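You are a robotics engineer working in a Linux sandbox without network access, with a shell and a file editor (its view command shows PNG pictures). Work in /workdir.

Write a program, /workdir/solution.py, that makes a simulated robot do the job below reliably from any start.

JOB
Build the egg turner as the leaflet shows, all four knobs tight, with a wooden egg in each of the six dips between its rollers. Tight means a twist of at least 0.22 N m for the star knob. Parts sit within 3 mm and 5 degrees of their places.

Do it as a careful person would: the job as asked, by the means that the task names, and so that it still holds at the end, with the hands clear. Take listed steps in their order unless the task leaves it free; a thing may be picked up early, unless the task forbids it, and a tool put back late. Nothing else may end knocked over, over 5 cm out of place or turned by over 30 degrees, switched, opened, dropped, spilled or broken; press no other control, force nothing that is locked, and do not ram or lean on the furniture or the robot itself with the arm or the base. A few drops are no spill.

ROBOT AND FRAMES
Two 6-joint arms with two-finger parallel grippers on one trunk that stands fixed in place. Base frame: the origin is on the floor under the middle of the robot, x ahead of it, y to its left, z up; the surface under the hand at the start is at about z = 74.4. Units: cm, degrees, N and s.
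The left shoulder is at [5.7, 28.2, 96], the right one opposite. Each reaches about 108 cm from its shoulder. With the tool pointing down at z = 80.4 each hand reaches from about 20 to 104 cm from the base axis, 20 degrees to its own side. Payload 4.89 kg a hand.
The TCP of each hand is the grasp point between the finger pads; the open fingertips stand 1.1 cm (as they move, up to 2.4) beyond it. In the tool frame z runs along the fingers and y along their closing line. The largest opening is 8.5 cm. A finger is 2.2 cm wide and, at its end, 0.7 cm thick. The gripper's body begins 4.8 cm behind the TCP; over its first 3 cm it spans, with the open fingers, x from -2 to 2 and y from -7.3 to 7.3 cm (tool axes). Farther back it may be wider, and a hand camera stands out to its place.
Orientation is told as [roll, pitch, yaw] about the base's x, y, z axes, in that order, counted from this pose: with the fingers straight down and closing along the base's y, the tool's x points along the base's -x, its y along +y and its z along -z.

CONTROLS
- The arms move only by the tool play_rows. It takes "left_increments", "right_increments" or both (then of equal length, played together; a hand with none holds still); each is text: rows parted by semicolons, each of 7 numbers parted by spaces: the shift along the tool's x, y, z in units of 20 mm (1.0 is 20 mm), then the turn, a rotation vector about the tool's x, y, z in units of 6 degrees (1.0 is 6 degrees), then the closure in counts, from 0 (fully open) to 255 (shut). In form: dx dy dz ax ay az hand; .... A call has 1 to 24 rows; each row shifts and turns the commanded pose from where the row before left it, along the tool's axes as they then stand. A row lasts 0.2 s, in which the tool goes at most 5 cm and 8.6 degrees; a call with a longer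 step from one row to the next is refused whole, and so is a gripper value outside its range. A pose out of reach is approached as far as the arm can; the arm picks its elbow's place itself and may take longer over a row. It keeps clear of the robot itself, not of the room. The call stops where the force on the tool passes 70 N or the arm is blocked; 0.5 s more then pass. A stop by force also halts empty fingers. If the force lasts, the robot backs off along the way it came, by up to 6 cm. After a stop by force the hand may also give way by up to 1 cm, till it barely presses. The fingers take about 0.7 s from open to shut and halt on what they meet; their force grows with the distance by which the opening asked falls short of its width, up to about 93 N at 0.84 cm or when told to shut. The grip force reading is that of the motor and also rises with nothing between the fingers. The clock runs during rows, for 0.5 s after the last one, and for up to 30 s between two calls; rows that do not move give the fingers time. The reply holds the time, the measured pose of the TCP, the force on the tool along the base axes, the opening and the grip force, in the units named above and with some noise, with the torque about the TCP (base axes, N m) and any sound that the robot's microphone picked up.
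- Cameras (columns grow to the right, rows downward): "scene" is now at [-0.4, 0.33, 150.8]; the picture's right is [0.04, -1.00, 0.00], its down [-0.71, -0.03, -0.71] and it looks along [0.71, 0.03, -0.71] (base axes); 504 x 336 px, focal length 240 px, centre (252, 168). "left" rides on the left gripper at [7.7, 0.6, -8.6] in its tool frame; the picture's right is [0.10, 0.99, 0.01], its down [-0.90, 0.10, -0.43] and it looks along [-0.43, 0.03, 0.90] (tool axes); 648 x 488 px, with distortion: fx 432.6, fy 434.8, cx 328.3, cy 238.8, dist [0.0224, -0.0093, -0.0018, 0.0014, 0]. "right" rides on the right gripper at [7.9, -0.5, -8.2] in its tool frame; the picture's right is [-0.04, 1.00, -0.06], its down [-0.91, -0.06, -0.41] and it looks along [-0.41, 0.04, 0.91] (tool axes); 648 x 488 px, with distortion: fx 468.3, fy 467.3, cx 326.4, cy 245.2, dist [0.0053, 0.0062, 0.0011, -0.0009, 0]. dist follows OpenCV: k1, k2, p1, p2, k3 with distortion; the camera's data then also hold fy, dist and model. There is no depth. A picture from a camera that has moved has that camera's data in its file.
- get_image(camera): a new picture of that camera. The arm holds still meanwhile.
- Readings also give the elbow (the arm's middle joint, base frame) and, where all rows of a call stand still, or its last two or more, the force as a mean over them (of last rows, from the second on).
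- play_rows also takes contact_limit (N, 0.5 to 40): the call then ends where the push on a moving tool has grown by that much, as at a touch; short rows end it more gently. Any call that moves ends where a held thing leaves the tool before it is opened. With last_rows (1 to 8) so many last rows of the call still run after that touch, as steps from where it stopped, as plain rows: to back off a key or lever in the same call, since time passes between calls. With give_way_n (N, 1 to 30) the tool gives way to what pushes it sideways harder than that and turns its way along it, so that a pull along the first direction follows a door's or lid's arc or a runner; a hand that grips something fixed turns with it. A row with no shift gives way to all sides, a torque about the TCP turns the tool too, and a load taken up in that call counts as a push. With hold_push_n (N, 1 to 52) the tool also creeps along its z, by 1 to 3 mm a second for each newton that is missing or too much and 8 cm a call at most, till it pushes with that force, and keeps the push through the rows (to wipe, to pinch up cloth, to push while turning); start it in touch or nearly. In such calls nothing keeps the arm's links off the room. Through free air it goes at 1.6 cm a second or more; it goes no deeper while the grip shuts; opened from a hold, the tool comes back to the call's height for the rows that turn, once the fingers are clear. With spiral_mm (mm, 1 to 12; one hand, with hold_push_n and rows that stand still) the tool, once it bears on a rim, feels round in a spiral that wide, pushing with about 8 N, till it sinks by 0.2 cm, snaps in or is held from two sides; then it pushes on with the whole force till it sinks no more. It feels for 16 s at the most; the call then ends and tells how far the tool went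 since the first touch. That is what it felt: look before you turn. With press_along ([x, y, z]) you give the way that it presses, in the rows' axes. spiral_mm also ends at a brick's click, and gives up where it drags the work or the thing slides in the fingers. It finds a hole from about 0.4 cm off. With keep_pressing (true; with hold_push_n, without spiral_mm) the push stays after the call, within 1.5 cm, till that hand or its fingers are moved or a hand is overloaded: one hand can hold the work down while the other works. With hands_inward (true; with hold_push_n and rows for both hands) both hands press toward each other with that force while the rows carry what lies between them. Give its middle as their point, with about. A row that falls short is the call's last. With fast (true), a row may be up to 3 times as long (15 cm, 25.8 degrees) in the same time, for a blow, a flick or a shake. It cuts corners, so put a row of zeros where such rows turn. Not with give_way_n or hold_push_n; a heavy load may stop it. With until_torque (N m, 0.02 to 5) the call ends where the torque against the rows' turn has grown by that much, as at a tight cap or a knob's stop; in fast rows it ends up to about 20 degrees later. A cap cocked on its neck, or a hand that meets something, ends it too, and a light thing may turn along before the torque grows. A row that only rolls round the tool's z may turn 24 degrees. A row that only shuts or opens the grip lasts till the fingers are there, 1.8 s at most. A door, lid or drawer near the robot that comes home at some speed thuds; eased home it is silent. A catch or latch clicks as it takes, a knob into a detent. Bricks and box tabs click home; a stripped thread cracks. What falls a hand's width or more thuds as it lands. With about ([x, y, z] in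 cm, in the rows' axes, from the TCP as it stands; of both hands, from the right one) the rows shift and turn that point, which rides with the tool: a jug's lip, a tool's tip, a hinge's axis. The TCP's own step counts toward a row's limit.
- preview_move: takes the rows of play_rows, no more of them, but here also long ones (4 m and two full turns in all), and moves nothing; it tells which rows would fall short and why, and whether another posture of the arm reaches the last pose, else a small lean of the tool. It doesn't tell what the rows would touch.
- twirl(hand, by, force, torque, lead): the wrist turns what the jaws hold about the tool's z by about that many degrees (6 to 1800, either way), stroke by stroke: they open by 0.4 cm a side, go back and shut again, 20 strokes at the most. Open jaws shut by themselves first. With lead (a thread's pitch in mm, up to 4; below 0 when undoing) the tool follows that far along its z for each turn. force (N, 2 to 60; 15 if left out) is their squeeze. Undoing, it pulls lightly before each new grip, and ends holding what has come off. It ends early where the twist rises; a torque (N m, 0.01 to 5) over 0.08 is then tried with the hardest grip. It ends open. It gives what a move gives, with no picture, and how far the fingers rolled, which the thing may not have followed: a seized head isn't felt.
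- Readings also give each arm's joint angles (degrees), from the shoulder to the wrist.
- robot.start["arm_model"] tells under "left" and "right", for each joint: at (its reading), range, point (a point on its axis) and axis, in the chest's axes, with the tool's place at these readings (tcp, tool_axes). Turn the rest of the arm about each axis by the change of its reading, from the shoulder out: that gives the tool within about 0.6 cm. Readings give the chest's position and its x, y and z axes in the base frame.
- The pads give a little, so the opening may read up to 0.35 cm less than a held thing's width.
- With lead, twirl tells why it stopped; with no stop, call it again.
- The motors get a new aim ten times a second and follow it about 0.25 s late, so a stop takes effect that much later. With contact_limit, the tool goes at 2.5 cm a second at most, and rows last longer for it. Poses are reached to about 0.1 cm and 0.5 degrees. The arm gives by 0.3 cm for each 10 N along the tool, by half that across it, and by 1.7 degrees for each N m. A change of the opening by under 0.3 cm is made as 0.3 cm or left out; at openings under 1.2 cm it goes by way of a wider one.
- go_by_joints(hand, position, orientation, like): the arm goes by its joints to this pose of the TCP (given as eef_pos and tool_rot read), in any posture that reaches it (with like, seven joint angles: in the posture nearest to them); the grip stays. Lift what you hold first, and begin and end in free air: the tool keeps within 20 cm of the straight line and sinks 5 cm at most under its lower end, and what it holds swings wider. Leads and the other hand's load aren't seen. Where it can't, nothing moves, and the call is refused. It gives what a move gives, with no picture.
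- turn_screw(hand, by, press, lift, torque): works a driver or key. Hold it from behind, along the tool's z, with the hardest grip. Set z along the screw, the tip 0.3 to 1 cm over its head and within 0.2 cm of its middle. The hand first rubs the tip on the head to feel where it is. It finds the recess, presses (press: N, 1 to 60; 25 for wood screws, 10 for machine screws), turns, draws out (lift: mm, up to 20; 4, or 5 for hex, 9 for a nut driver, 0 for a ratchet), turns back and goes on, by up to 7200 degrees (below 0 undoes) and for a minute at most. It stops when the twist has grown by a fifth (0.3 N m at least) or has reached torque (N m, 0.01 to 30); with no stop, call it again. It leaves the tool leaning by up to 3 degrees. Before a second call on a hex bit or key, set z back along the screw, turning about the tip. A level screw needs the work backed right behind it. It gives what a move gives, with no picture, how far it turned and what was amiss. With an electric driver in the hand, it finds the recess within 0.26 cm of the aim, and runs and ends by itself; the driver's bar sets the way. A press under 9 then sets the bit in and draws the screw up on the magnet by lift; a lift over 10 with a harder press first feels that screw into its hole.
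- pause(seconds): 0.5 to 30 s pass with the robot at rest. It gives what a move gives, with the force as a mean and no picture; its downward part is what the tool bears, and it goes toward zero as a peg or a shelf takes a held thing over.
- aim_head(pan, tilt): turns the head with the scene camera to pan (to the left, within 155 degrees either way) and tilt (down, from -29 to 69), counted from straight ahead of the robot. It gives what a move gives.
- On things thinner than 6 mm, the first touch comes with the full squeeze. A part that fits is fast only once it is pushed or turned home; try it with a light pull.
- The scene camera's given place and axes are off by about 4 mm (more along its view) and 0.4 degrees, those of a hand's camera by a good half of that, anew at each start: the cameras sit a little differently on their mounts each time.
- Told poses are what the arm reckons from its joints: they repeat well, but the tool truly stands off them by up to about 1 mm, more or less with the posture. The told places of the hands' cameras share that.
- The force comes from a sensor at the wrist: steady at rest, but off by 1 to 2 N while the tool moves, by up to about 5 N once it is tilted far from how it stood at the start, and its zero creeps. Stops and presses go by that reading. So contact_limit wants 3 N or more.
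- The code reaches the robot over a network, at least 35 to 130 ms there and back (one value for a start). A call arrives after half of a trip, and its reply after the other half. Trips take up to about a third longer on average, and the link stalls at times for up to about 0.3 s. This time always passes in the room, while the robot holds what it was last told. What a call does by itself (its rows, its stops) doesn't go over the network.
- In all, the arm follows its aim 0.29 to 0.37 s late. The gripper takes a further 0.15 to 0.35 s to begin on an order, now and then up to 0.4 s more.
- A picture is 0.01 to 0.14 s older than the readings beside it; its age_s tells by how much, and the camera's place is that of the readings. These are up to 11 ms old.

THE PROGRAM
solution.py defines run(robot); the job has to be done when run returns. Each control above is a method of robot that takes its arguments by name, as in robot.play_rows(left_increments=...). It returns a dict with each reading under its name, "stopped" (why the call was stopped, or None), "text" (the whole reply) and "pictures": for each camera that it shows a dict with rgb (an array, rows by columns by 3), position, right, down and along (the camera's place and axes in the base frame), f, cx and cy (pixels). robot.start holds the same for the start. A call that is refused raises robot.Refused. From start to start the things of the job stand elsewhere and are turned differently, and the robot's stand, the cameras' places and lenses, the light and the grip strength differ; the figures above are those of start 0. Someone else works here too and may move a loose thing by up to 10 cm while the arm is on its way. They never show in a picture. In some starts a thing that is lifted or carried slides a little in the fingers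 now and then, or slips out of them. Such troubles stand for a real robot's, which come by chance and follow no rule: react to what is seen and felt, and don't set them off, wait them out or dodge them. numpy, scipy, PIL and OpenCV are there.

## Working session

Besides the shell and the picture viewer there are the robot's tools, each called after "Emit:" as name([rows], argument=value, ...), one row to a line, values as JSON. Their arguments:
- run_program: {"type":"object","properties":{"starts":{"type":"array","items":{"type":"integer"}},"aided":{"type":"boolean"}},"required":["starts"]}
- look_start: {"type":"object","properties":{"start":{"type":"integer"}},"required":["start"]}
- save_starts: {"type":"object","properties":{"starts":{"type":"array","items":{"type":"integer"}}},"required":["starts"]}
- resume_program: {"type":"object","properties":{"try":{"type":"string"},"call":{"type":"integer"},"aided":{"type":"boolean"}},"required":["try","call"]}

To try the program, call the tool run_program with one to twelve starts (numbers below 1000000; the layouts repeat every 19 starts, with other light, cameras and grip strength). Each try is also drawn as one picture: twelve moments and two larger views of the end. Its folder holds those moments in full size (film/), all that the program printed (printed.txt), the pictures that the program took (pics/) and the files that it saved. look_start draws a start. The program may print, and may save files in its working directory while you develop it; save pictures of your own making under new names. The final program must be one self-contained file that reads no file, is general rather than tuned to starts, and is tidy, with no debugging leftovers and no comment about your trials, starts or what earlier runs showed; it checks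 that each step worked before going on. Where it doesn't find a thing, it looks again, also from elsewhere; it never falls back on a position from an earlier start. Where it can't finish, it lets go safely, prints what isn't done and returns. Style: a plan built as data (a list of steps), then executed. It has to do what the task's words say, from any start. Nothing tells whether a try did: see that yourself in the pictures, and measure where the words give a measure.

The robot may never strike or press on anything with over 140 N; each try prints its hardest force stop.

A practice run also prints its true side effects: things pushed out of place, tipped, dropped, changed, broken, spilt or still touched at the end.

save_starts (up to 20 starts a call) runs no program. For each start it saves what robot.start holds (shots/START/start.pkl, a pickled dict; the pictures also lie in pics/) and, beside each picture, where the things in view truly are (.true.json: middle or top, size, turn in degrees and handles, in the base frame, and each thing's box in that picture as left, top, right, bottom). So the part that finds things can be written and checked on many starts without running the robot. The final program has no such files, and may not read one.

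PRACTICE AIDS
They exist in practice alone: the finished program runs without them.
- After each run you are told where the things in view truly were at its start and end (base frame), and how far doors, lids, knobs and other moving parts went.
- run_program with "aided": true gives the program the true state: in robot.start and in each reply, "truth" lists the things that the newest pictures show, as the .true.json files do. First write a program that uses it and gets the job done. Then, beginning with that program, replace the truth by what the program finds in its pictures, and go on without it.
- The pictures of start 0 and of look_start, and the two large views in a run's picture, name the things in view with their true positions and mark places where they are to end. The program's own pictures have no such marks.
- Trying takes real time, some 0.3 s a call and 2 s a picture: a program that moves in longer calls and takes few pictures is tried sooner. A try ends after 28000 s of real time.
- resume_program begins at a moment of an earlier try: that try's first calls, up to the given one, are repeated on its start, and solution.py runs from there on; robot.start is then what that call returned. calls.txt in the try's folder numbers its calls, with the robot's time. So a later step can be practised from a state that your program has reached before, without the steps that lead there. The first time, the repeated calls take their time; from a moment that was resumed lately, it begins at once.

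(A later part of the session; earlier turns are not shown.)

View /workdir/runs/040_start154/film.png

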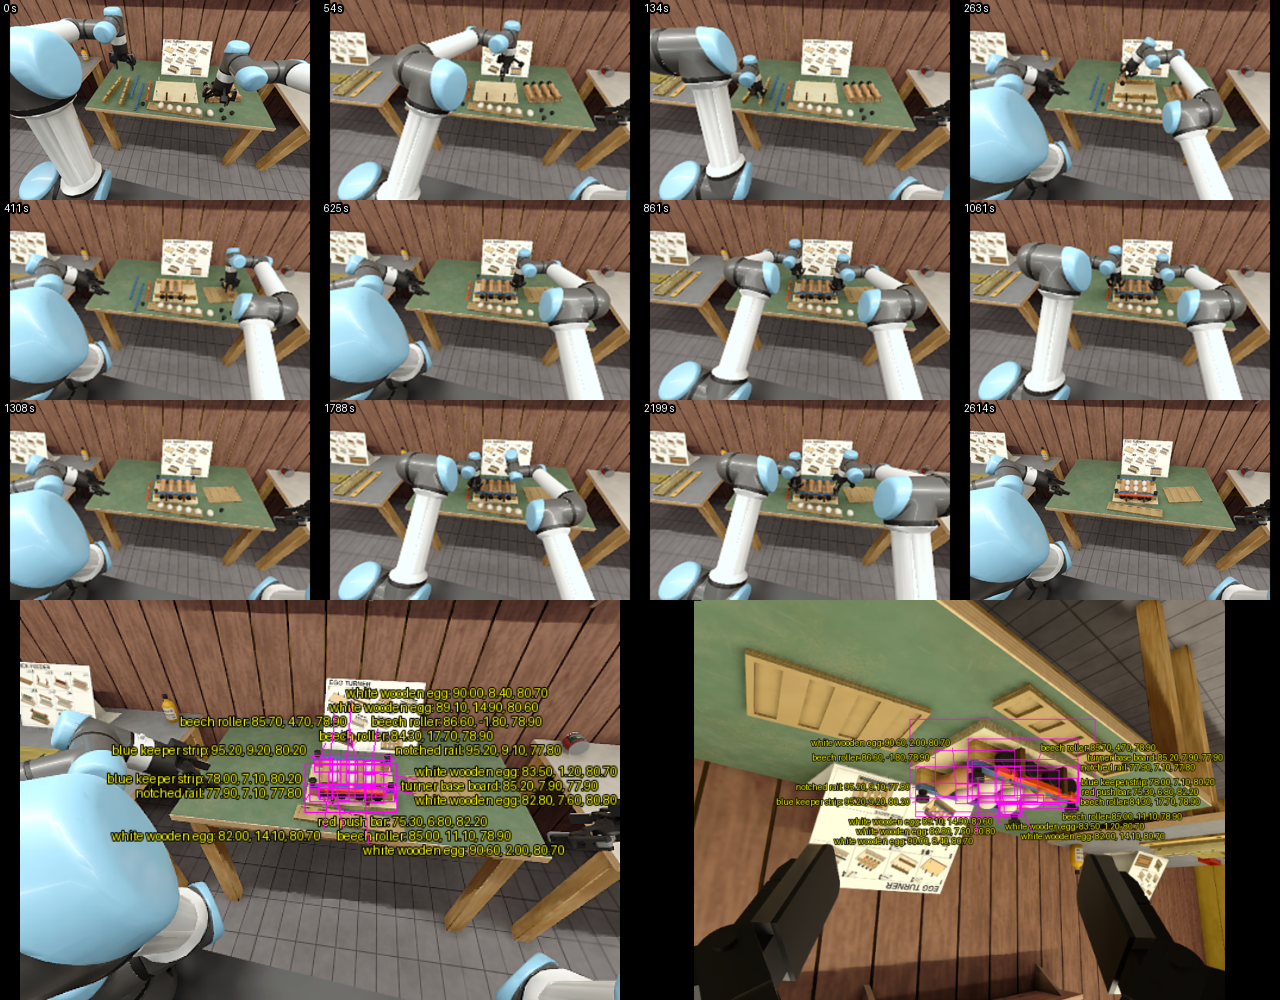

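```bash
cd /workdir && wc -l src/* && cat src/70_job.py
```

```text
  108 src/00_head.py
  138 src/10_shapes.py
  250 src/20_vision.py
  196 src/30_arm.py
  156 src/40_parts.py
  234 src/50_bench.py
  234 src/60_holds.py
  502 src/70_job.py
   88 src/80_plan.py
 1906 total


# ---------------------------------------------------------------- the job

TABLE_HEIGHT = 74.4      # roughly; the true height is felt
LONGEST_DRAW = 4.2       # by which the board may be drawn nearer
HEAVIEST = 3.5           # N; no loose part weighs as much
SNUG = 0.12              # N m at which a knob begins to bear
TIGHT = 0.29             # N m; the mean of six readings has to pass it, well over the 0.22 that is asked
THREAD_LEAD, LONGEST_THREAD = 0.1, 1.1
PATIENCE = 6             # setbacks in a row
MOST_NUDGES = 6          # for one part
MOST_ROUNDS = 80         # tasks and setbacks in all
OVERVIEW = [(56, 42, 0), (68, 52, 12), (66, 26, 12), (58, 5, 3)]   # x, y to the arm's side, lean
BOARD_VIEWS = [(-1, -4, 0, 70), (-5, 0, 8, 0), (2, 10, 5, -90)]    # the same from the board's front, and yaw
NEAR_MISSES = [(0, 0), (0, 0), (1, 0), (-1, 0), (0, 1), (0, -1)]   # where to try next, in steps of 1.3 mm


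class Job:
    """The robot at work."""

    def __init__(self, robot):
        link = Link(robot)
        self.arms = [Arm(link, name) for name in ("right", "left")]
        self.bench = Bench()
        self.setbacks = 0        # since the last task that went well
        self.misses = []         # tool poses at which nothing could be taken
        self.nudges = Counter()
        self.finished = set()    # the seats of the tight knobs
        self.drawn = False       # whether the board has been drawn nearer

    # moving about

    def other(self, arm):
        return self.arms[arm is self.arms[0]]

    def route(self, arm, target):
        """Waypoints that lead over everything on the table and swing clear of the leaflet."""
        if self.bench.first is None:
            return [target]
        points = gripper_points(arm.asked)
        if arm.hold:
            points = np.vstack([points, carry(inv(arm.hold.tool), arm.hold.kind.shape.corners())])
        swept = np.vstack([points @ pose[:3, :3].T for pose in [arm.aim, *arm.path([target], 4.5)]])
        height = self.bench.summit() + 2 - swept[:, 2].min()
        start, end = (at_height(pose, max(pose[2, 3], height)) for pose in (arm.aim, target))
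        if angle_between(start, end) < 3 and apart(start, end) < 4:
            return [start, end, target]
        limit = self.bench.back - swept[:, 0].max()
        return [start, *(shift(min(0, limit - pose[0, 3])) @ pose for pose in (start, end)), end, target]

    def park(self, arm):
        if apart(arm.aim, arm.rest) > 1 and not arm.pressing:
            arm.go(*self.route(arm, arm.rest))

    def travel(self, arm, target):
        self.park(self.other(arm))
        arm.go(*self.route(arm, target), step=3.0 if arm.hold else 4.5)

    # looking

    def look_from(self, arm, poses):
        views = []
        for pose in poses:
            self.travel(arm, pose)
            views.append(arm.look())
        return views

    def overview(self, arm):
        """Views of the arm's half of the table; after each setback, from other places."""
        elsewhere = shift(*(4 * ring(5)[2 * self.setbacks % 5] * (self.setbacks > 1)))
        return self.look_from(arm, [elsewhere @ stance(x, arm.side * y, 112, lean) for x, y, lean in OVERVIEW])

    def board_views(self, arm):
        return self.look_from(arm, [self.bench.front @ stance(x, arm.side * y, 26, lean, arm.side * yaw)
                                    for x, y, lean, yaw in BOARD_VIEWS])

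    def near_views(self, point):
        arm = max(self.arms, key=lambda arm: arm.side * point[1])
        return self.look_from(arm, [shift(*point) @ turn(yaw=yaw) @ stance(-6, 0, 13, 15) for yaw in (-65, 0, 65)])

    def touch_board(self, arm, x, y):
        """Set shut fingers on the board, x from its front and y to the arm's side. Gives the height of its top."""
        spot = self.bench.front @ scaled(stance(x, y * arm.side, BOARD_TOP), self.bench.scale)
        spot = arm.within_reach(raised(spot, tip_length(0) + 3))
        arm.asked = 0
        self.travel(arm, spot)
        if not arm.feel(raised(spot, -5.5), 4, step=0.15):
            raise Trouble("the board was not felt where it was seen")
        return arm.pose[2, 3] - tip_length(0)

    def survey(self):
        """Find the board, learn both cameras on it, and find the loose things."""
        bench, views, boards = self.bench, {}, {}
        for arm in self.arms:
            self.free_hand(arm)
        for arm in self.arms:
            arm.camera = Camera()
            arm.aim = arm.pose
            views[arm] = self.overview(arm)
            arm.camera.table = table_colour(views[arm])
        bench.find_board([view for wide in views.values() for view in wide[-2:]], TABLE_HEIGHT, sized=False)
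        bench.first = bench.board
        for arm in self.arms[::-1]:
            top = self.touch_board(arm, 3.5, 1.0)
            self.free_hand(arm)
            views[arm] += self.board_views(arm)
            bench.calibrate(arm.camera, views[arm][-5:], top)
            boards[arm], arm.aim = bench.board, amended(arm.aim, arm.camera.bias)
        for arm in self.arms:
            arm.camera.bias[:3] = place_of(bench.board - boards[arm])
            arm.aim = shift(*arm.camera.bias[:3]) @ arm.aim
        bench.take_stock(sum(views.values(), []))

    def take_stock(self, step):
        """After a setback: free the hands and see anew where everything is."""
        bench, kind = self.bench, self.bench.kit[step.kind]
        for arm in sorted(self.arms, key=lambda arm: bool(arm.hold)):
            self.free_hand(arm)
        wide = [self.overview(arm) for arm in self.arms]
        try:
            bench.track_board([views[-1] for views in wide])
        except Trouble:
            bench.find_board(wide[0][-2:] + wide[1][-2:], bench.table, sized=True)
        close = self.board_views(self.arms[1])
        bench.track_board(close)
        self.check_seats(step, close)
        for seat in set(step.seats) - set(bench.seated):
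            bench.check_seat(kind, seat, close)
        before, views = bench.loose, wide[0] + wide[1] + close
        bench.take_stock(views)
        moved = [thing for thing in bench.loose if thing.kind is kind
                 and not any(apart(thing.pose, old.pose) < 0.4 for old in before)]
        if moved:
            bench.find(kind, views + [view for thing in moved for view in self.near_views(thing.middle())])
        note("stock", [(t.kind.name, t.score, t.fallen, t.pose) for t in bench.loose if t.kind is kind], len(bench.loose))

    def check_seats(self, step, views):
        """Check the seated parts that the step may have shifted."""
        for seat, thing in list(self.bench.seated.items()):
            if thing.kind.name in (step.kind, step.shifts) and seat not in self.finished:
                self.bench.check_seat(thing.kind, seat, views)

    def review(self, step, arm):
        """Look the turner over after a piece of work."""
        bench, count = self.bench, len(self.bench.seated)
        views = self.look_from(arm, [bench.front @ stance(2, 0, 29, 14)])
        bench.track_board(views)
        self.check_seats(step, views)
        if len(bench.seated) < count:
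            raise Trouble("a part is not in its seat")

    # taking and letting go

    def follow(self, thing, view):
        """Update a loose thing's pose from a view."""
        hiding = self.bench.clutter(thing).near(thing.middle(), thing.kind.size).moved(inv(thing.pose))
        slack = np.array(thing.kind.slack) / 8
        fit = fit_shape(thing.kind.shape + hiding, thing.pose, [view], slack, axes=levelled(thing.pose))
        note("follow", thing.kind.name, fit.support, fit.count, inv(thing.pose) @ fit.pose)
        if fit.support < 0.55:
            raise Trouble(f"the {thing.kind.name} is no longer where it was")
        thing.pose = fit.pose

    def grasp(self, hold, pose, squeeze):
        """Feel the way to the part at this pose and close the fingers on it; draw back if it isn't there."""
        arm, start, opening = hold.arm, hold.arm.aim, hold.arm.asked
        if not arm.feel(pose @ hold.tool, 6, step=0.35):
            width = arm.grip(hold.width - squeeze)
            note("width", width, hold.width)
            if -0.35 < width - hold.width < 0.45:
                return
            arm.grip(opening)
        note("missed", inv(pose @ hold.tool) @ arm.pose)
        arm.go(start, step=1.0)
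        raise Trouble(f"the {hold.kind.name} could not be gripped")

    def take(self, step, visit):
        hold, arm, thing = visit.hold, visit.hold.arm, visit.thing
        self.misses.append(visit.tools[0])
        self.travel(arm, backed(thing.pose @ hold.tool, 11))
        self.follow(thing, arm.look())
        arm.asked = visit.opening
        arm.go(backed(thing.pose @ hold.tool, 11), backed(thing.pose @ hold.tool, 3.5), step=1.5)
        self.follow(thing, arm.look())
        arm.go(backed(thing.pose @ hold.tool, 3.0))
        tare = arm.weigh()
        self.grasp(hold, thing.pose, step.squeeze)
        arm.hold, hold.origin = hold, thing.pose
        if arm.is_held_fast(tare, HEAVIEST, [0.6]):
            self.let_go(arm, visit.opening)
            raise Trouble(f"the {thing.kind.name} does not come free")
        self.misses.pop()
        self.bench.loose.remove(thing)
        arm.go(raised(arm.aim, 2.4), step=0.8)

    def hand_over(self, step, transfer):
        """Pass the held part to the other hand."""
        giving, taking = transfer.taking.hold, transfer.leaving.hold
        giver, taker = giving.arm, taking.arm

        def waiting():
            return giver.pose @ inv(giving.tool) @ taking.tool @ shift(z=-STAND_OFF)

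        self.travel(giver, transfer.meeting @ giving.tool)
        self.inspect(giving)
        taker.asked = taking.width + min(3.0, taking.kind.size)
        taker.go(waiting(), step=3.0)
        self.check_hold(giving, self.look_across(giver), (0.05, 0.05, 0.02, 0, 0.3, 0))
        self.grasp(taking, giver.pose @ inv(giving.tool), step.squeeze)
        if taker.opening - taking.width < giver.opening - giving.width - 0.12:
            taker.grip(taking.width + 1.5)
            taker.go(waiting(), taker.rest, step=2.0)
            raise Trouble(f"the other hand got no firm hold of the {taking.kind.name}")
        giver.hold, taker.hold, taking.origin = None, taking, giving.origin
        giver.grip(giving.width + 0.8)
        giver.go(giver.aim @ shift(z=-STAND_OFF), step=1.0)
        giver.go(giver.rest, step=3.0)
        giver.grip(WIDE_OPEN)

    def let_go(self, arm, opening):
        arm.hold = None
        arm.grip(opening)
        arm.go(backed(arm.aim, 4), step=1.0)
        arm.asked = WIDE_OPEN
        arm.go(raised(arm.aim, 5), step=1.5)

    def set_down(self, arm, spot):
        hold = arm.hold
        self.travel(arm, raised(spot @ hold.tool, 4))
        arm.feel(raised(spot @ hold.tool, -0.6), 5, step=0.2)
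        self.let_go(arm, hold.width + 0.7)

    def free_hand(self, arm):
        """Set down what the hand holds, and take it clear of the work."""
        if arm.hold:
            self.set_down(arm, choose_rest(self.bench, arm.hold))
        elif arm.asked == 0:
            arm.pressing = False
            arm.go(raised(arm.aim, 11), step=1.5)
        elif arm.asked < WIDE_OPEN and arm.aim[2, 3] < self.bench.summit() + 8:
            self.let_go(arm, arm.opening + 0.8)
        arm.asked = WIDE_OPEN

    # seating

    def check_hold(self, hold, view, slack):
        """Correct the hold by a view of the held part, and leave the part out of that view."""
        shape, tool = hold.kind.shape.moved(inv(hold.tool)), hold.arm.pose
        fit = fit_shape(shape, tool, [view], slack)
        if fit.support < 0.75:
            slack = np.maximum(slack, (0, 0, 0.05, 0, 0, 0))
            slips = [turn(pitch=6 * k) for k in range(-2, 3)] if slack[4] else [shift(z=0.3 * k) for k in range(3)]
            slid = max((fit_shape(shape, tool @ shift(x) @ slip, [view], slack)
                        for x in np.arange(-0.9, 1, 0.3) for slip in slips), key=lambda fit: fit.support * fit.count)
            fit = slid if slid.support > fit.support + 0.15 else fit
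        note("in hand", fit.support, fit.count, inv(tool) @ fit.pose)
        if fit.support > 0.45 and fit.count > 15:
            hold.tool, tool = hold.tool @ inv(fit.pose) @ tool, fit.pose
        view.cover([carry(tool, shape.corners())])

    def look_across(self, arm):
        """A view of what the arm holds, from the other hand."""
        view = self.other(arm).look()
        body = np.vstack([gripper_points(arm.opening), gripper_points(WIDE_OPEN) - [0, 0, 15]])
        view.cover([carry(arm.pose, body)])
        return view

    def inspect(self, hold):
        """See from both hands how a held part sits in the fingers. Gives the two views."""
        across, before = self.look_across(hold.arm), hold.tool
        if hold.kind.size > 5:
            self.check_hold(hold, across, (0.1, 0.1, 0.1, 0, 2, 0))
            hold.tool = before @ turn(pitch=rotation_vector(inv(before) @ hold.tool)[1])
        own = hold.arm.look()
        self.check_hold(hold, own, hold.kind.held)
        return own, across

    def line_up(self, step, hold, goal):
        """Bring the held part over its goal on the board, by views that show both.

        Where the arm's reach asks for it, the part stays aslant; it turns in the fingers as it settles.
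        """
        arm, bench = hold.arm, self.bench

        def over(height):
            return raised(bench.board @ goal @ hold.tool, height)

        aside = 3 * unit(over(0)[:3, 0] * [1, 1, 0])
        self.travel(arm, shift(*aside * (aside[0] < 1.5)) @ over(17 - goal[2, 3]))
        own, across = self.inspect(hold)
        bench.track_board([own], [own, across])
        slants = [slant for slant in range(-step.slant, step.slant + 1)
                  if apart(arm.within_reach(over(0) @ turn(pitch=slant)), over(0)) < 0.15]
        if not slants:
            self.misses.append(hold.origin @ hold.tool)
            raise Trouble(f"the {hold.kind.name} cannot be seated as it is held")
        slant = turn(pitch=min(slants, key=abs))
        hover = step.hover * bench.scale + hold.kind.size * abs(slant[0, 2])
        arm.go(over(14 - goal[2, 3]) @ slant, over(hover) @ slant, step=1.5)
        self.check_hold(hold, arm.look(), Kind.held)
        hold.tool = hold.tool @ slant
        arm.go(over(hover))

    def lower(self, hold, goal):
        """Lower the held part by feel; tells whether it got home."""
        arm, home, drop = hold.arm, goal @ hold.tool, hold.grip.drop
        for force in (5, 10):
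            touched = arm.feel(raised(home, drop or -0.4), force, step=0.2)
            note("lowered", touched, arm.pose[2, 3] - home[2, 3])
            if arm.pose[2, 3] < home[2, 3] + drop + 0.45:
                return True
        return False

    def start_thread(self, hold, goal):
        """Set the held knob on its stud and turn it a little; tells whether it then resists a light pull."""
        arm, home = hold.arm, goal @ hold.tool
        tare = arm.weigh()
        arm.feel(raised(home, 0.4), 4, step=0.1)
        note("felt", (arm.aim - home)[2, 3])
        arm.play([raised(goal, -0.12) @ turn(yaw=-SWING * k) @ inv(goal) @ arm.aim for k in range(9)])
        note("touch", (arm.pose - home)[2, 3])
        return arm.is_held_fast(tare, 1.8, [0.1, 0.2, 0.3], give=0.055)

    def draw_board(self, arm):
        """Draw the board toward the robot by the rail in the hand, as far as the table is bare."""
        bench, way, self.drawn = self.bench, 0.5, True
        ahead = np.array([(-0.5, y * bench.scale, 0) for y in np.linspace(-16, 16, 65)])
        while way < LONGEST_DRAW and on_map(bench.bare, carry(bench.front @ shift(-way), ahead)).min() > 0.1:
            way += 0.1
        start = arm.pose
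        arm.feel(shift(*(-way * bench.front[:3, 0])) @ arm.aim, 20, step=0.4)
        bench.board = shift(*place_of(arm.pose - start)[:2]) @ bench.board
        note("draw", way, apart(start, arm.pose))

    # the tasks

    def mount(self, step, seat):
        """Bring a loose part to its seat; one that has fallen goes first."""
        bench, kind = self.bench, self.bench.kit[step.kind]
        things = [thing for thing in bench.loose if thing.kind is kind]
        choices = (choose_transfer(bench, self.arms, step, seat, some, self.misses)
                   for some in ([thing for thing in things if thing.fallen], things) if some)
        transfer = next(filter(None, choices), None)
        if not transfer:
            raise Trouble(f"no {kind.name} was found that can be taken")
        hold, arm = transfer.leaving.hold, transfer.leaving.hold.arm
        goal = inv(bench.board) @ transfer.leaving.thing.pose
        note("hold", kind.name, seat, arm.name, hold.tool @ DOWN, transfer.cost, transfer.meeting)
        self.take(step, transfer.taking)
        if transfer.meeting is not None:
            self.hand_over(step, transfer)
        if transfer.staged:
            self.set_down(arm, transfer.leaving.thing.pose)
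            bench.loose.append(transfer.leaving.thing)
            return
        for x, y in 0.13 * np.array(NEAR_MISSES):
            self.line_up(step, hold, goal @ shift(x, y))
            height, tare = arm.aim[2, 3], arm.weigh()
            if step.lower(self, hold, bench.board @ goal @ shift(x, y)):
                break
            if arm.is_held_fast(tare, HEAVIEST, [0.6]) or arm.feel(at_height(arm.aim, height), 8, step=0.2):
                break  # it sticks on its studs; the review tells whether it then slides home
        else:
            raise Trouble(f"the {kind.name} does not go into its seat")
        if not self.drawn:
            self.draw_board(arm)
        left = inv(bench.board) @ arm.pose @ inv(hold.tool) if step.finish else goal
        bench.seated[seat] = Thing(kind, levelled(left))
        self.let_go(arm, transfer.leaving.opening)
        self.review(step, arm)

    def nudge(self, step, seat):
        """Slide a seated part lengthwise to its place."""
        bench = self.bench
        self.nudges[seat] += 1
        visit = choose_visit(bench, self.arms, step.grips, seat)
        arm, move = visit.hold.arm, -bench.offset(seat)[0] * bench.place(seat)[:3, 0]
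        note("nudge", step.kind, seat, bench.offset(seat), arm.name, visit.cost)
        self.grasp(visit.hold, self.come_to(visit)[0] @ inv(visit.hold.tool), step.squeeze)
        arm.feel(shift(*move) @ arm.aim, 15, step=0.1)
        bench.seated[seat].pose = shift(*(move @ bench.board[:3, :3])) @ bench.seated[seat].pose
        self.let_go(arm, visit.opening)
        self.review(step, arm)

    def come_to(self, visit):
        """Come over a seated part, with a last look at the board. Gives the visit's poses, moved with the board."""
        arm, before = visit.hold.arm, self.bench.board
        self.travel(arm, raised(visit.tools[0], 11))
        own = arm.look()
        self.bench.track_board([own], [own, self.look_across(arm)])
        tools = [self.bench.board @ inv(before) @ tool for tool in visit.tools]
        arm.asked = visit.opening
        arm.go(raised(tools[0], 11), raised(tools[0], 3), step=1.5)
        return tools

    def idle_torques(self, hold, knob, angles):
        """What the free hand reads at these angles of a stroke, as the sensor's zero turns with the tool."""
        torques = []
        for angle in angles[::-8]:
            hold.arm.go(knob @ turn(yaw=-angle) @ hold.tool)
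            torques.insert(0, hold.arm.steady_torque(place_of(knob)))
        return np.interp(angles, angles[::8], torques)

    def turn_knob(self, arm, axis, stroke, zeros, twists):
        """Turn the gripped knob through a stroke; tells whether it got tight.

        Once it resists, it is turned bit by bit, and the twist after each bit is added to twists.
        """
        at = 0
        while at < len(stroke) - 1:
            if twists and max(twists[-4:]) >= SNUG:
                at += 1
                arm.play([stroke[at]])
                twists.append(arm.steady_torque(axis) - zeros[at])
                note("   torque", twists[-1])
            elif arm.play(stroke[:at:-2][::-1], until_torque=SNUG):
                twists.append(SNUG)
                note("   torque", "stop")
                at += 1 + np.argmin([angle_between(pose, arm.aim) for pose in stroke[at + 1:]])
            else:
                break
            if sum(twists[-6:]) / 6 > TIGHT:
                return True
            if sum(torque > SNUG for torque in twists) > 30:
                raise Trouble("the knob does not get tight")
        return False

    def tighten(self, step, seat):
        """Run a knob down and tighten it by the torque at the wrist, while the other hand holds the board down."""
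        bench = self.bench
        arm = max(self.arms, key=lambda arm: arm.side * (bench.place(seat) - bench.board)[1, 3])
        visit = choose_visit(bench, [arm], step.grips, seat, (180, 120, 60))
        hold, helper, height = visit.hold, self.other(arm), bench.offset(seat)[2]
        note("stroke", arm.name, len(visit.tools), hold.tool @ DOWN, visit.cost, height)
        self.touch_board(helper, 10, 14.5)
        helper.press(15)
        visit.opening = hold.width + 1.2
        knob = self.come_to(visit)[0] @ inv(hold.tool)
        angles = np.arange(2 * len(visit.tools) - 1) * SWING / 2
        axis, zeros = place_of(knob), self.idle_torques(hold, raised(knob, 3), angles)
        creep, twists = [0.0], []
        self.grasp(hold, knob, step.squeeze)
        for sunk in np.arange(0, LONGEST_THREAD, THREAD_LEAD * angles[-1] / 360):
            stroke = [raised(knob, -min(sunk, height)) @ turn(yaw=-angle) @ hold.tool for angle in angles]
            bench.seated[seat].pose = inv(bench.board) @ stroke[0] @ inv(hold.tool)
            if self.turn_knob(arm, axis, stroke, zeros + np.mean(creep[-8:]), twists):
                break
            arm.grip(visit.opening)
            arm.play(stroke[::-4], fast=True)
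            arm.recount()
            creep.append(arm.torque(axis) - zeros[0])
            if arm.grip(hold.width - step.squeeze, stroke[0]) < hold.width - 0.4:
                raise Trouble("the knob is off its stud")
        else:
            raise Trouble("the knob does not get tight")
        note("tight", height - sunk, arm.opening, np.mean(creep[-8:]), zeros[::8])
        self.finished.add(seat)
        self.let_go(arm, visit.opening)
        self.free_hand(helper)
        self.review(step, arm)

    def tasks(self, plan):
        """What is still to be done, in order."""
        bench = self.bench
        for step in plan:
            for seat in sorted(step.seats, key=lambda seat: bench.place(seat)[:2, 3] @ step.order):
                if seat not in bench.seated:
                    yield Job.mount, step, seat
                elif abs(bench.offset(seat)[0]) > step.leeway and self.nudges[seat] < MOST_NUDGES:
                    yield Job.nudge, step, seat
                elif step.finish and seat not in self.finished:
                    yield step.finish, step, seat

    def carry_out(self, plan):
        """Work through the plan. After a setback, look at everything anew and go on from there."""
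        step = plan[0]
        for _ in range(MOST_ROUNDS):
            try:
                if self.bench.bare is None:
                    self.survey()
                elif self.setbacks:
                    self.take_stock(step)
                tasks = list(self.tasks(plan))
                if not tasks:
                    return
                task, step, seat = tasks[0]
                task(self, step, seat)
                self.setbacks = 0
            except Trouble as trouble:
                print(f"Setback: {trouble}.")
                self.setbacks += 1
                if self.setbacks > PATIENCE:
                    return

    def stand_down(self):
        """Let go safely and take the hands clear."""
        for action, arm in itertools.product((self.free_hand, self.park), self.arms):
            try:
                action(arm)
            except Trouble as trouble:
                print(f"Setback: {trouble}.")
```

```bash
cd /workdir && cat src/00_head.py src/80_plan.py src/30_arm.py
```

```text
"""Build the egg turner from its leaflet and lay a wooden egg in each dip.

The parts are found with the hand cameras, by colour first and then by fitting
edge models. PLAN, at the end of the file, lists the steps in the leaflet's order.
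Units are cm, degrees and N; a pose is a 4 x 4 matrix in the base frame.
"""
import itertools
from collections import Counter
from dataclasses import dataclass, field, replace
from functools import cached_property, lru_cache

import cv2
import numpy as np
from scipy.spatial import ConvexHull
from scipy.spatial.transform import Rotation


class Trouble(Exception):
    """A step did not go as it should."""


# ---------------------------------------------------------------- poses

def shift(x=0.0, y=0.0, z=0.0):
    pose = np.eye(4)
    pose[:3, 3] = x, y, z
    return pose


def turn(roll=0.0, pitch=0.0, yaw=0.0):
    pose = np.eye(4)
    pose[:3, :3] = Rotation.from_euler("xyz", [roll, pitch, yaw], degrees=True).as_matrix()
    return pose


def twist(step):
    """The pose made of a shift and a rotation vector (six numbers)."""
    pose = shift(*step[:3])
    pose[:3, :3] = Rotation.from_rotvec(step[3:6], degrees=True).as_matrix()
    return pose


def amended(pose, step):
    """The pose, shifted and turned on the spot by six numbers in the base's axes."""
    return shift(*place_of(pose)) @ twist(step) @ shift(*-place_of(pose)) @ pose


def rotation_vector(pose):
    return Rotation.from_matrix(pose[:3, :3]).as_rotvec(degrees=True)


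def angle_between(a, b):
    return np.linalg.norm(rotation_vector(a @ inv(b)))


def inv(pose):
    return np.linalg.inv(pose)


def carry(pose, points):
    return np.asarray(points, float) @ pose[:3, :3].T + pose[:3, 3]


def place_of(pose):
    return pose[:3, 3].copy()


def yaw_of(pose):
    return np.degrees(np.arctan2(pose[1, 0], pose[0, 0]))


def tilt_of(pose):
    return np.degrees(np.arccos(np.clip(pose[2, 2], -1, 1)))


def levelled(pose):
    return shift(*place_of(pose)) @ turn(yaw=yaw_of(pose))


def scaled(pose, scale):
    return shift(*((scale - 1) * place_of(pose))) @ pose


def raised(pose, by):
    return shift(z=by) @ pose


def at_height(pose, z):
    return raised(pose, z - pose[2, 3])


def apart(a, b):
    """The level distance between two poses."""
    return np.hypot(*(a[:2, 3] - b[:2, 3]))


def wrap(angle, period=360.0):
    return (angle + period / 2) % period - period / 2


def unit(vectors):
    vectors = np.asarray(vectors, float)
    return vectors / (np.linalg.norm(vectors, axis=-1, keepdims=True) + 1e-12)


DOWN = np.diag([-1.0, 1.0, -1.0, 1.0])  # the tool at roll = pitch = yaw = 0




# ---------------------------------------------------------------- the plan

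@dataclass(eq=False)
class Step:
    text: str
    kind: str
    seats: list               # x, y, z and yaw in the board's frame
    order: tuple              # the seats are filled in this direction (x and y of the base frame)
    turns: list               # the turns at which the part fits its seat, each with how much it is disliked
    hover: float              # the height over the seat at which the part is still free
    squeeze: float            # by how much the opening asked falls short of the part's width
    grips: list
    rescues: list = ()        # more grips, for a part that lies on another face
    shifts: str = ""          # the kind of seated part that this step may shift
    leeway: float = np.inf    # how far off its place, lengthwise, the part may be left
    slant: int = 1            # how far from level the part may be as it comes down
    sweep: tuple = (0,)       # the angles through which the part is turned as it is seated
    lower: callable = Job.lower
    finish: callable = None


def side_grips(costs, z, width, depth, floor, drop=0.0, roll=0):
    """Grips across a long part, best with the camera over its nearer end."""
    return [Grip(shift(end * x, 0, z) @ turn(roll=roll) @ turn(yaw=yaw), width, depth, floor,
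                 cost + (1.5 if (end < 0) != (yaw == 0) else 0), drop)
            for x, cost in costs.items() for end in (-1, 1) for yaw in (0, 180)]


def round_grips(places, rolls, width, depth, floor, drop=0.0):
    """Grips across a round part, best from straight above."""
    return [Grip(shift(x) @ turn(roll=roll) @ turn(yaw=yaw), width, depth, floor, abs(roll) / 30, drop)
            for x in places for roll in rolls for yaw in (0, 180)]


BOTH_WAYS = [(turn(), 0.0), (turn(yaw=180), 0.0)]
ROWS = (PLAIN_ROW, POST_ROW)
ROLLS = (0, -16, 16, -8, 8)

PLAN = [
    Step("two rails over the studs, notches up", "rail",
         seats=[(0, y, BOARD_TOP, 0) for y in ROWS], order=(1, 0), turns=BOTH_WAYS, hover=6.3, squeeze=1.0,
         grips=side_grips({7.6: 0, 11.4: 0.5, 5.2: 0.7, 1.0: 2}, 2.6, 1.8, 1.0, 1.3),
         rescues=[*side_grips({6.2: 0, 12: 1, 0.1: 0}, 1.8, 3.6, 0.6, 0.65, roll=90),
                  *side_grips({6.2: 0, 12: 1, 0.1: 0}, 1.8, 3.6, 0.6, 0.65, roll=-90),
                  *side_grips({6.2: 0, 12: 1, 0.1: 0}, 1.0, 1.8, 1.0, 1.3, roll=180)]),
    Step("four rollers in the notches, wheels by the posts", "roller",
         seats=[(x, ROLLER_ROW, AXLE_HEIGHT, 90) for x in NOTCHES], order=(0, -1),
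         turns=[(turn(roll=roll), 0.0) for roll in ROLLS], hover=3.2, squeeze=0.8,
         grips=round_grips((-WAIST, WAIST), ROLLS, 3.63, 0.9, 1.4), leeway=0.17, slant=15),
    Step("two keeper strips over the studs", "strip",
         seats=[(0, y, RAIL_TOP, 0) for y in ROWS], order=(1, 0), turns=BOTH_WAYS, hover=2.7, squeeze=1.0,
         grips=[*side_grips({6.2: 0, 0.1: 2}, 0.55, 1.8, 0.35, 0.35, drop=0.6),
                *side_grips({13.0: 0.5}, 0.55, 1.8, 0.35, 0.35)],
         rescues=side_grips({6.2: 0, 12: 1, 0.1: 0}, 0.55, 1.1, 0.6, 0.65, roll=90), shifts="roller"),
    Step("four star knobs, tight", "knob",
         seats=[(x, y, STRIP_TOP, 0) for x in (-STUD_X, STUD_X) for y in ROWS], order=(-1, -2),
         turns=[(turn(yaw=yaw), 0.0) for yaw in range(0, 360, 30)], hover=1.8, squeeze=1.0,
         grips=[Grip(shift(z=1.8) @ turn(yaw=yaw), 3.0 if yaw % 60 else 2.65, 0.65, 1.1, yaw % 60 / 15)
                for yaw in range(0, 360, 30)],
         rescues=[*(Grip(shift(z=-0.2) @ turn(0, 90, yaw), 1.8, 0.8, 1.0, leans=(0,)) for yaw in range(0, 360, 30)),
                  *(Grip(shift(z=0.35) @ turn(180, 0, yaw), 1.8, 0.6, 0.7) for yaw in range(30, 360, 60))],
         shifts="roller", sweep=(0, 30, 60), lower=Job.start_thread, finish=Job.tighten),
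    Step("the push bar in the posts, handle up", "bar",
         seats=[(0, BAR_ROW, 6.2, 0)], order=(1, 0), turns=BOTH_WAYS, hover=2.1, squeeze=0.8,
         grips=[*side_grips({3.2: 0, 10.2: 0.8}, 0.6, 1.2, 0.45, 0.45),
                *(Grip(shift(z=2.3) @ turn(yaw=yaw), 1.62, 0.75, 1.0, 1.0) for yaw in (90, -90))],
         rescues=[grip for roll in (90, -90, 180)
                  for grip in side_grips({4.5: 0, 10.2: 1}, 0.6, 1.2, 0.6, 0.8, roll=roll)],
         shifts="roller", leeway=0.17, slant=8),
    Step("an egg in each dip", "egg",
         seats=[(x, ROLLER_ROW + y + 0.22, AXLE_HEIGHT + 1.7, 90) for x in (-6.2, 0, 6.2) for y in (-WAIST, WAIST)],
         order=(-4, -1), turns=[(turn(roll, 0, yaw), yaw / 90) for roll in ROLLS[:3] for yaw in (0, 180)],
         hover=2.5, squeeze=0.5, shifts="bar",
         grips=[*round_grips((-0.25,), ROLLS[:3], 3.96, 0.85, 1.0, drop=1.05),
                *(Grip(turn(yaw=yaw), 5.28, 0.85, 1.0, 3.0, drop=0.5) for yaw in (90, -90))]),
]


def run(robot):
    job = Job(robot)
    try:
        job.carry_out(PLAN)
    finally:
        job.stand_down()
    undone = PLAN if job.bench.bare is None else dict.fromkeys(step for _, step, _ in job.tasks(PLAN))
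    print("\n".join(f"Not done: {step.text}." for step in undone) or "The egg turner is built and loaded.")
# ---------------------------------------------------------------- arms

WIDE_OPEN = 8.52
STRETCH = 81.0       # how far the wrist may get from the shoulder's axis
SPIN = 173.0         # how far the last joint may turn either way


def stance(x, y, z, lean=0.0, yaw=0.0):
    """A pose of the tool, pointing down or leaning ahead."""
    return shift(x, y, z) @ turn(0, -lean, yaw) @ DOWN


def backed(tool, by):
    """The tool's pose, drawn back as steeply upward as the pads allow."""
    return shift(*(by * unit([0, 0, 1] - tool[2, 1] * tool[:3, 1]))) @ tool


class Link:
    """The calls to the robot, and its last readings."""

    def __init__(self, robot):
        self.robot, self.reply = robot, robot.start

    def call(self, control, **arguments):
        try:
            self.reply = getattr(self.robot, control)(**arguments)
        except self.robot.Refused as refusal:
            raise Trouble(f"{control} was refused: {refusal}") from refusal
        return self.reply


class Arm:
    """One arm with its gripper and camera. It keeps count of the commanded pose."""

    def __init__(self, link, name):
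        self.link, self.name = link, name
        self.side = 1 if name == "left" else -1
        self.camera = Camera()
        self.aim = self.pose
        self.asked = WIDE_OPEN
        self.hold = None
        self.pressing = False
        self.rest = stance(49, 41 * self.side, 104, 46, -46 * self.side)  # out of the way, facing the board
        model = link.robot.start["arm_model"][name]
        points, axes = np.array(model["point"]), np.array(model["axis"])
        self.shoulder = points[0] + link.reply["chest position"]
        self.side_step = abs((points[5] - points[0]) @ axes[1])
        self.wrist_step = abs((points[6] - points[5]) @ axes[5])
        self.tool_length = abs((model["tcp"] - points[5]) @ axes[6])

    def reading(self, what):
        return self.link.reply[f"{self.name}_{what}"]

    @property
    def told(self):
        return shift(*self.reading("eef_pos")) @ turn(*self.reading("tool_rot")) @ DOWN

    @property
    def pose(self):
        return amended(self.told, self.camera.bias)

    @property
    def opening(self):
        return self.reading("grip_width")

    def wrist(self, pose):
        return pose[:3, 3] - self.tool_length * pose[:3, 2]

    def posture(self, pose):
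        """For a tool pose: the arm's stretch, and its heading and the wrist's pitch, cant and spin."""
        wrist = self.wrist(pose) - self.shoulder
        sideways = np.arcsin(min(1, self.side_step / np.hypot(*wrist[:2])))
        heading = np.arctan2(wrist[1], wrist[0]) + self.side * sideways
        plane = np.array([[np.cos(heading), np.sin(heading), 0], [0, 0, 1]])
        x, y, z = (plane @ pose[:3, :3]).T
        ahead = np.array([-z[1], z[0]]) / np.hypot(*z)
        stretch = np.hypot(*(plane @ wrist - self.wrist_step * ahead))
        cant = np.arctan2(pose[:2, 2] @ [-np.sin(heading), np.cos(heading)], np.hypot(*z))
        return stretch, np.degrees([heading, np.arctan2(z[0], -z[1]), cant, np.arctan2(-y @ ahead, -x @ ahead)])

    def reaches(self, pose):
        stretch, (_, pitch, cant, spin) = self.posture(pose)
        return 25 < stretch < STRETCH and -80 < pitch < 115 and abs(cant) < 66 and abs(spin) < SPIN

    def within_reach(self, pose):
        """The pose, drawn level toward the shoulder as far as it has to be."""
        inward = unit((self.shoulder - self.wrist(pose)) * [1, 1, 0])
        while self.posture(pose)[0] > STRETCH + 0.35:
            pose = shift(*(0.1 * inward)) @ pose
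        return pose

    def line(self, start, end, step):
        """Poses from start to end, a row apart, along which the wrist's joints turn evenly."""
        first, last = (np.r_[place_of(pose), self.posture(pose)[1]] for pose in (start, end))
        count = int(np.linalg.norm(place_of(end - start)) / step) + 1
        while True:
            poses = [self.within_reach(shift(x, y, z) @ turn(cant, -pitch, heading) @ turn(yaw=spin) @ DOWN)
                     for x, y, z, heading, pitch, cant, spin in np.linspace(first, last, count + 1)]
            longest = max(max(np.linalg.norm(place_of(a - b)) / 4.8, angle_between(a, b) / 8.3)
                          for a, b in zip(poses, poses[1:]))
            if longest <= 1:
                return poses[1:]
            count = int(count * longest) + 1

    def path(self, waypoints, step):
        poses = [self.aim]
        for waypoint in waypoints:
            if len(poses) == 1 or not np.allclose(waypoint, poses[-1], atol=1e-3):
                poses += self.line(poses[-1], self.within_reach(waypoint), step)
        return poses[1:]

    def rows(self, poses):
        closure = int(round(np.clip((WIDE_OPEN - self.asked) * 30, 0, 255)))
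        poses = [amended(pose, -self.camera.bias) for pose in [self.aim, *poses]]
        steps = [inv(a) @ b for a, b in zip(poses, poses[1:])]
        return "; ".join(" ".join(f"{v:.5f}" for v in (*place_of(step) / 2, *rotation_vector(step) / 6))
                         + f" {closure}" for step in steps)

    def play(self, poses, **options):
        """Play the poses as rows; tells why they were stopped, if they were."""
        for first in range(0, len(poses), 24):
            batch = poses[first:first + 24]
            options[f"{self.name}_increments"] = self.rows(batch)
            stopped = self.link.call("play_rows", **options)["stopped"]
            if np.linalg.norm(place_of(batch[-1] - self.pose)) > 1.5 or angle_between(batch[-1], self.pose) > 5:
                stopped = stopped or "it fell short"
            self.aim = self.pose if stopped else batch[-1]
            if self.hold and ("left the tool" in (stopped or "") or self.opening < self.asked + 0.12):
                lost, self.hold = self.hold, None
                raise Trouble(f"the {lost.kind.name} slipped out of the fingers")
            if stopped:
                return stopped
        return None

    def recount(self):
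        """Bring the count of the commanded pose in line with the readings; the hand has to be free."""
        off = np.r_[place_of(self.aim - self.pose), rotation_vector(self.aim @ inv(self.pose))]
        play = np.repeat([0.06, 0.28], 3)
        self.aim = amended(self.aim, np.clip(off, -play, play) - off)

    def go(self, *waypoints, step=4.0):
        """Move through free air."""
        stopped = self.play(self.path(waypoints, step))
        if stopped:
            raise Trouble(f"the {self.name} arm was stopped: {stopped}")
        self.recount()

    def feel(self, target, force, step):
        """Move until a touch; tells whether there was one."""
        return bool(self.play(self.path([target], step), contact_limit=force))

    def press(self, force):
        """Push along the tool, and keep the push while the other arm works."""
        self.pressing = True
        self.play([self.aim] * 5, hold_push_n=force, keep_pressing=True)

    def weigh(self):
        """The downward force on the tool at rest."""
        self.link.call("pause", seconds=0.5)
        return -self.reading("mean force")[2]

    def torque(self, axis):
        """The torque on the tool about the upright line through a point."""
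        lever = (place_of(self.pose) - axis) / 100
        return self.reading("ft_torque")[2] + np.cross(lever, self.reading("ft_force"))[2]

    def steady_torque(self, axis):
        """The same, as the mean of several readings at rest."""
        torques = []
        for _ in range(3):
            self.link.call("pause", seconds=0.5)
            torques.append(self.torque(axis))
        return np.mean(torques)

    def is_held_fast(self, tare, force, pulls, give=np.inf):
        """Pull the gripped part up by these ways. If it resists with the force within its give, go back and tell so."""
        start, height = self.aim, self.pose[2, 3]
        for pull in pulls:
            self.play([at_height(start, height + pull)])
            weight = self.weigh() - tare
            note("pull", pull, weight, self.pose[2, 3] - height)
            if weight > force and self.pose[2, 3] < height + give:
                self.play([at_height(start, height)])
                return True
        return False

    def grip(self, opening, pose=None):
        self.asked = opening
        self.play([self.aim if pose is None else pose])
        return self.opening

    def look(self):
        """A view, once the arm has come to rest."""
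        self.link.call("pause", seconds=0.5)
        picture = self.link.robot.get_image(camera=self.name)["pictures"][self.name]
        return View(picture, self.camera, self.told, self.opening)
```

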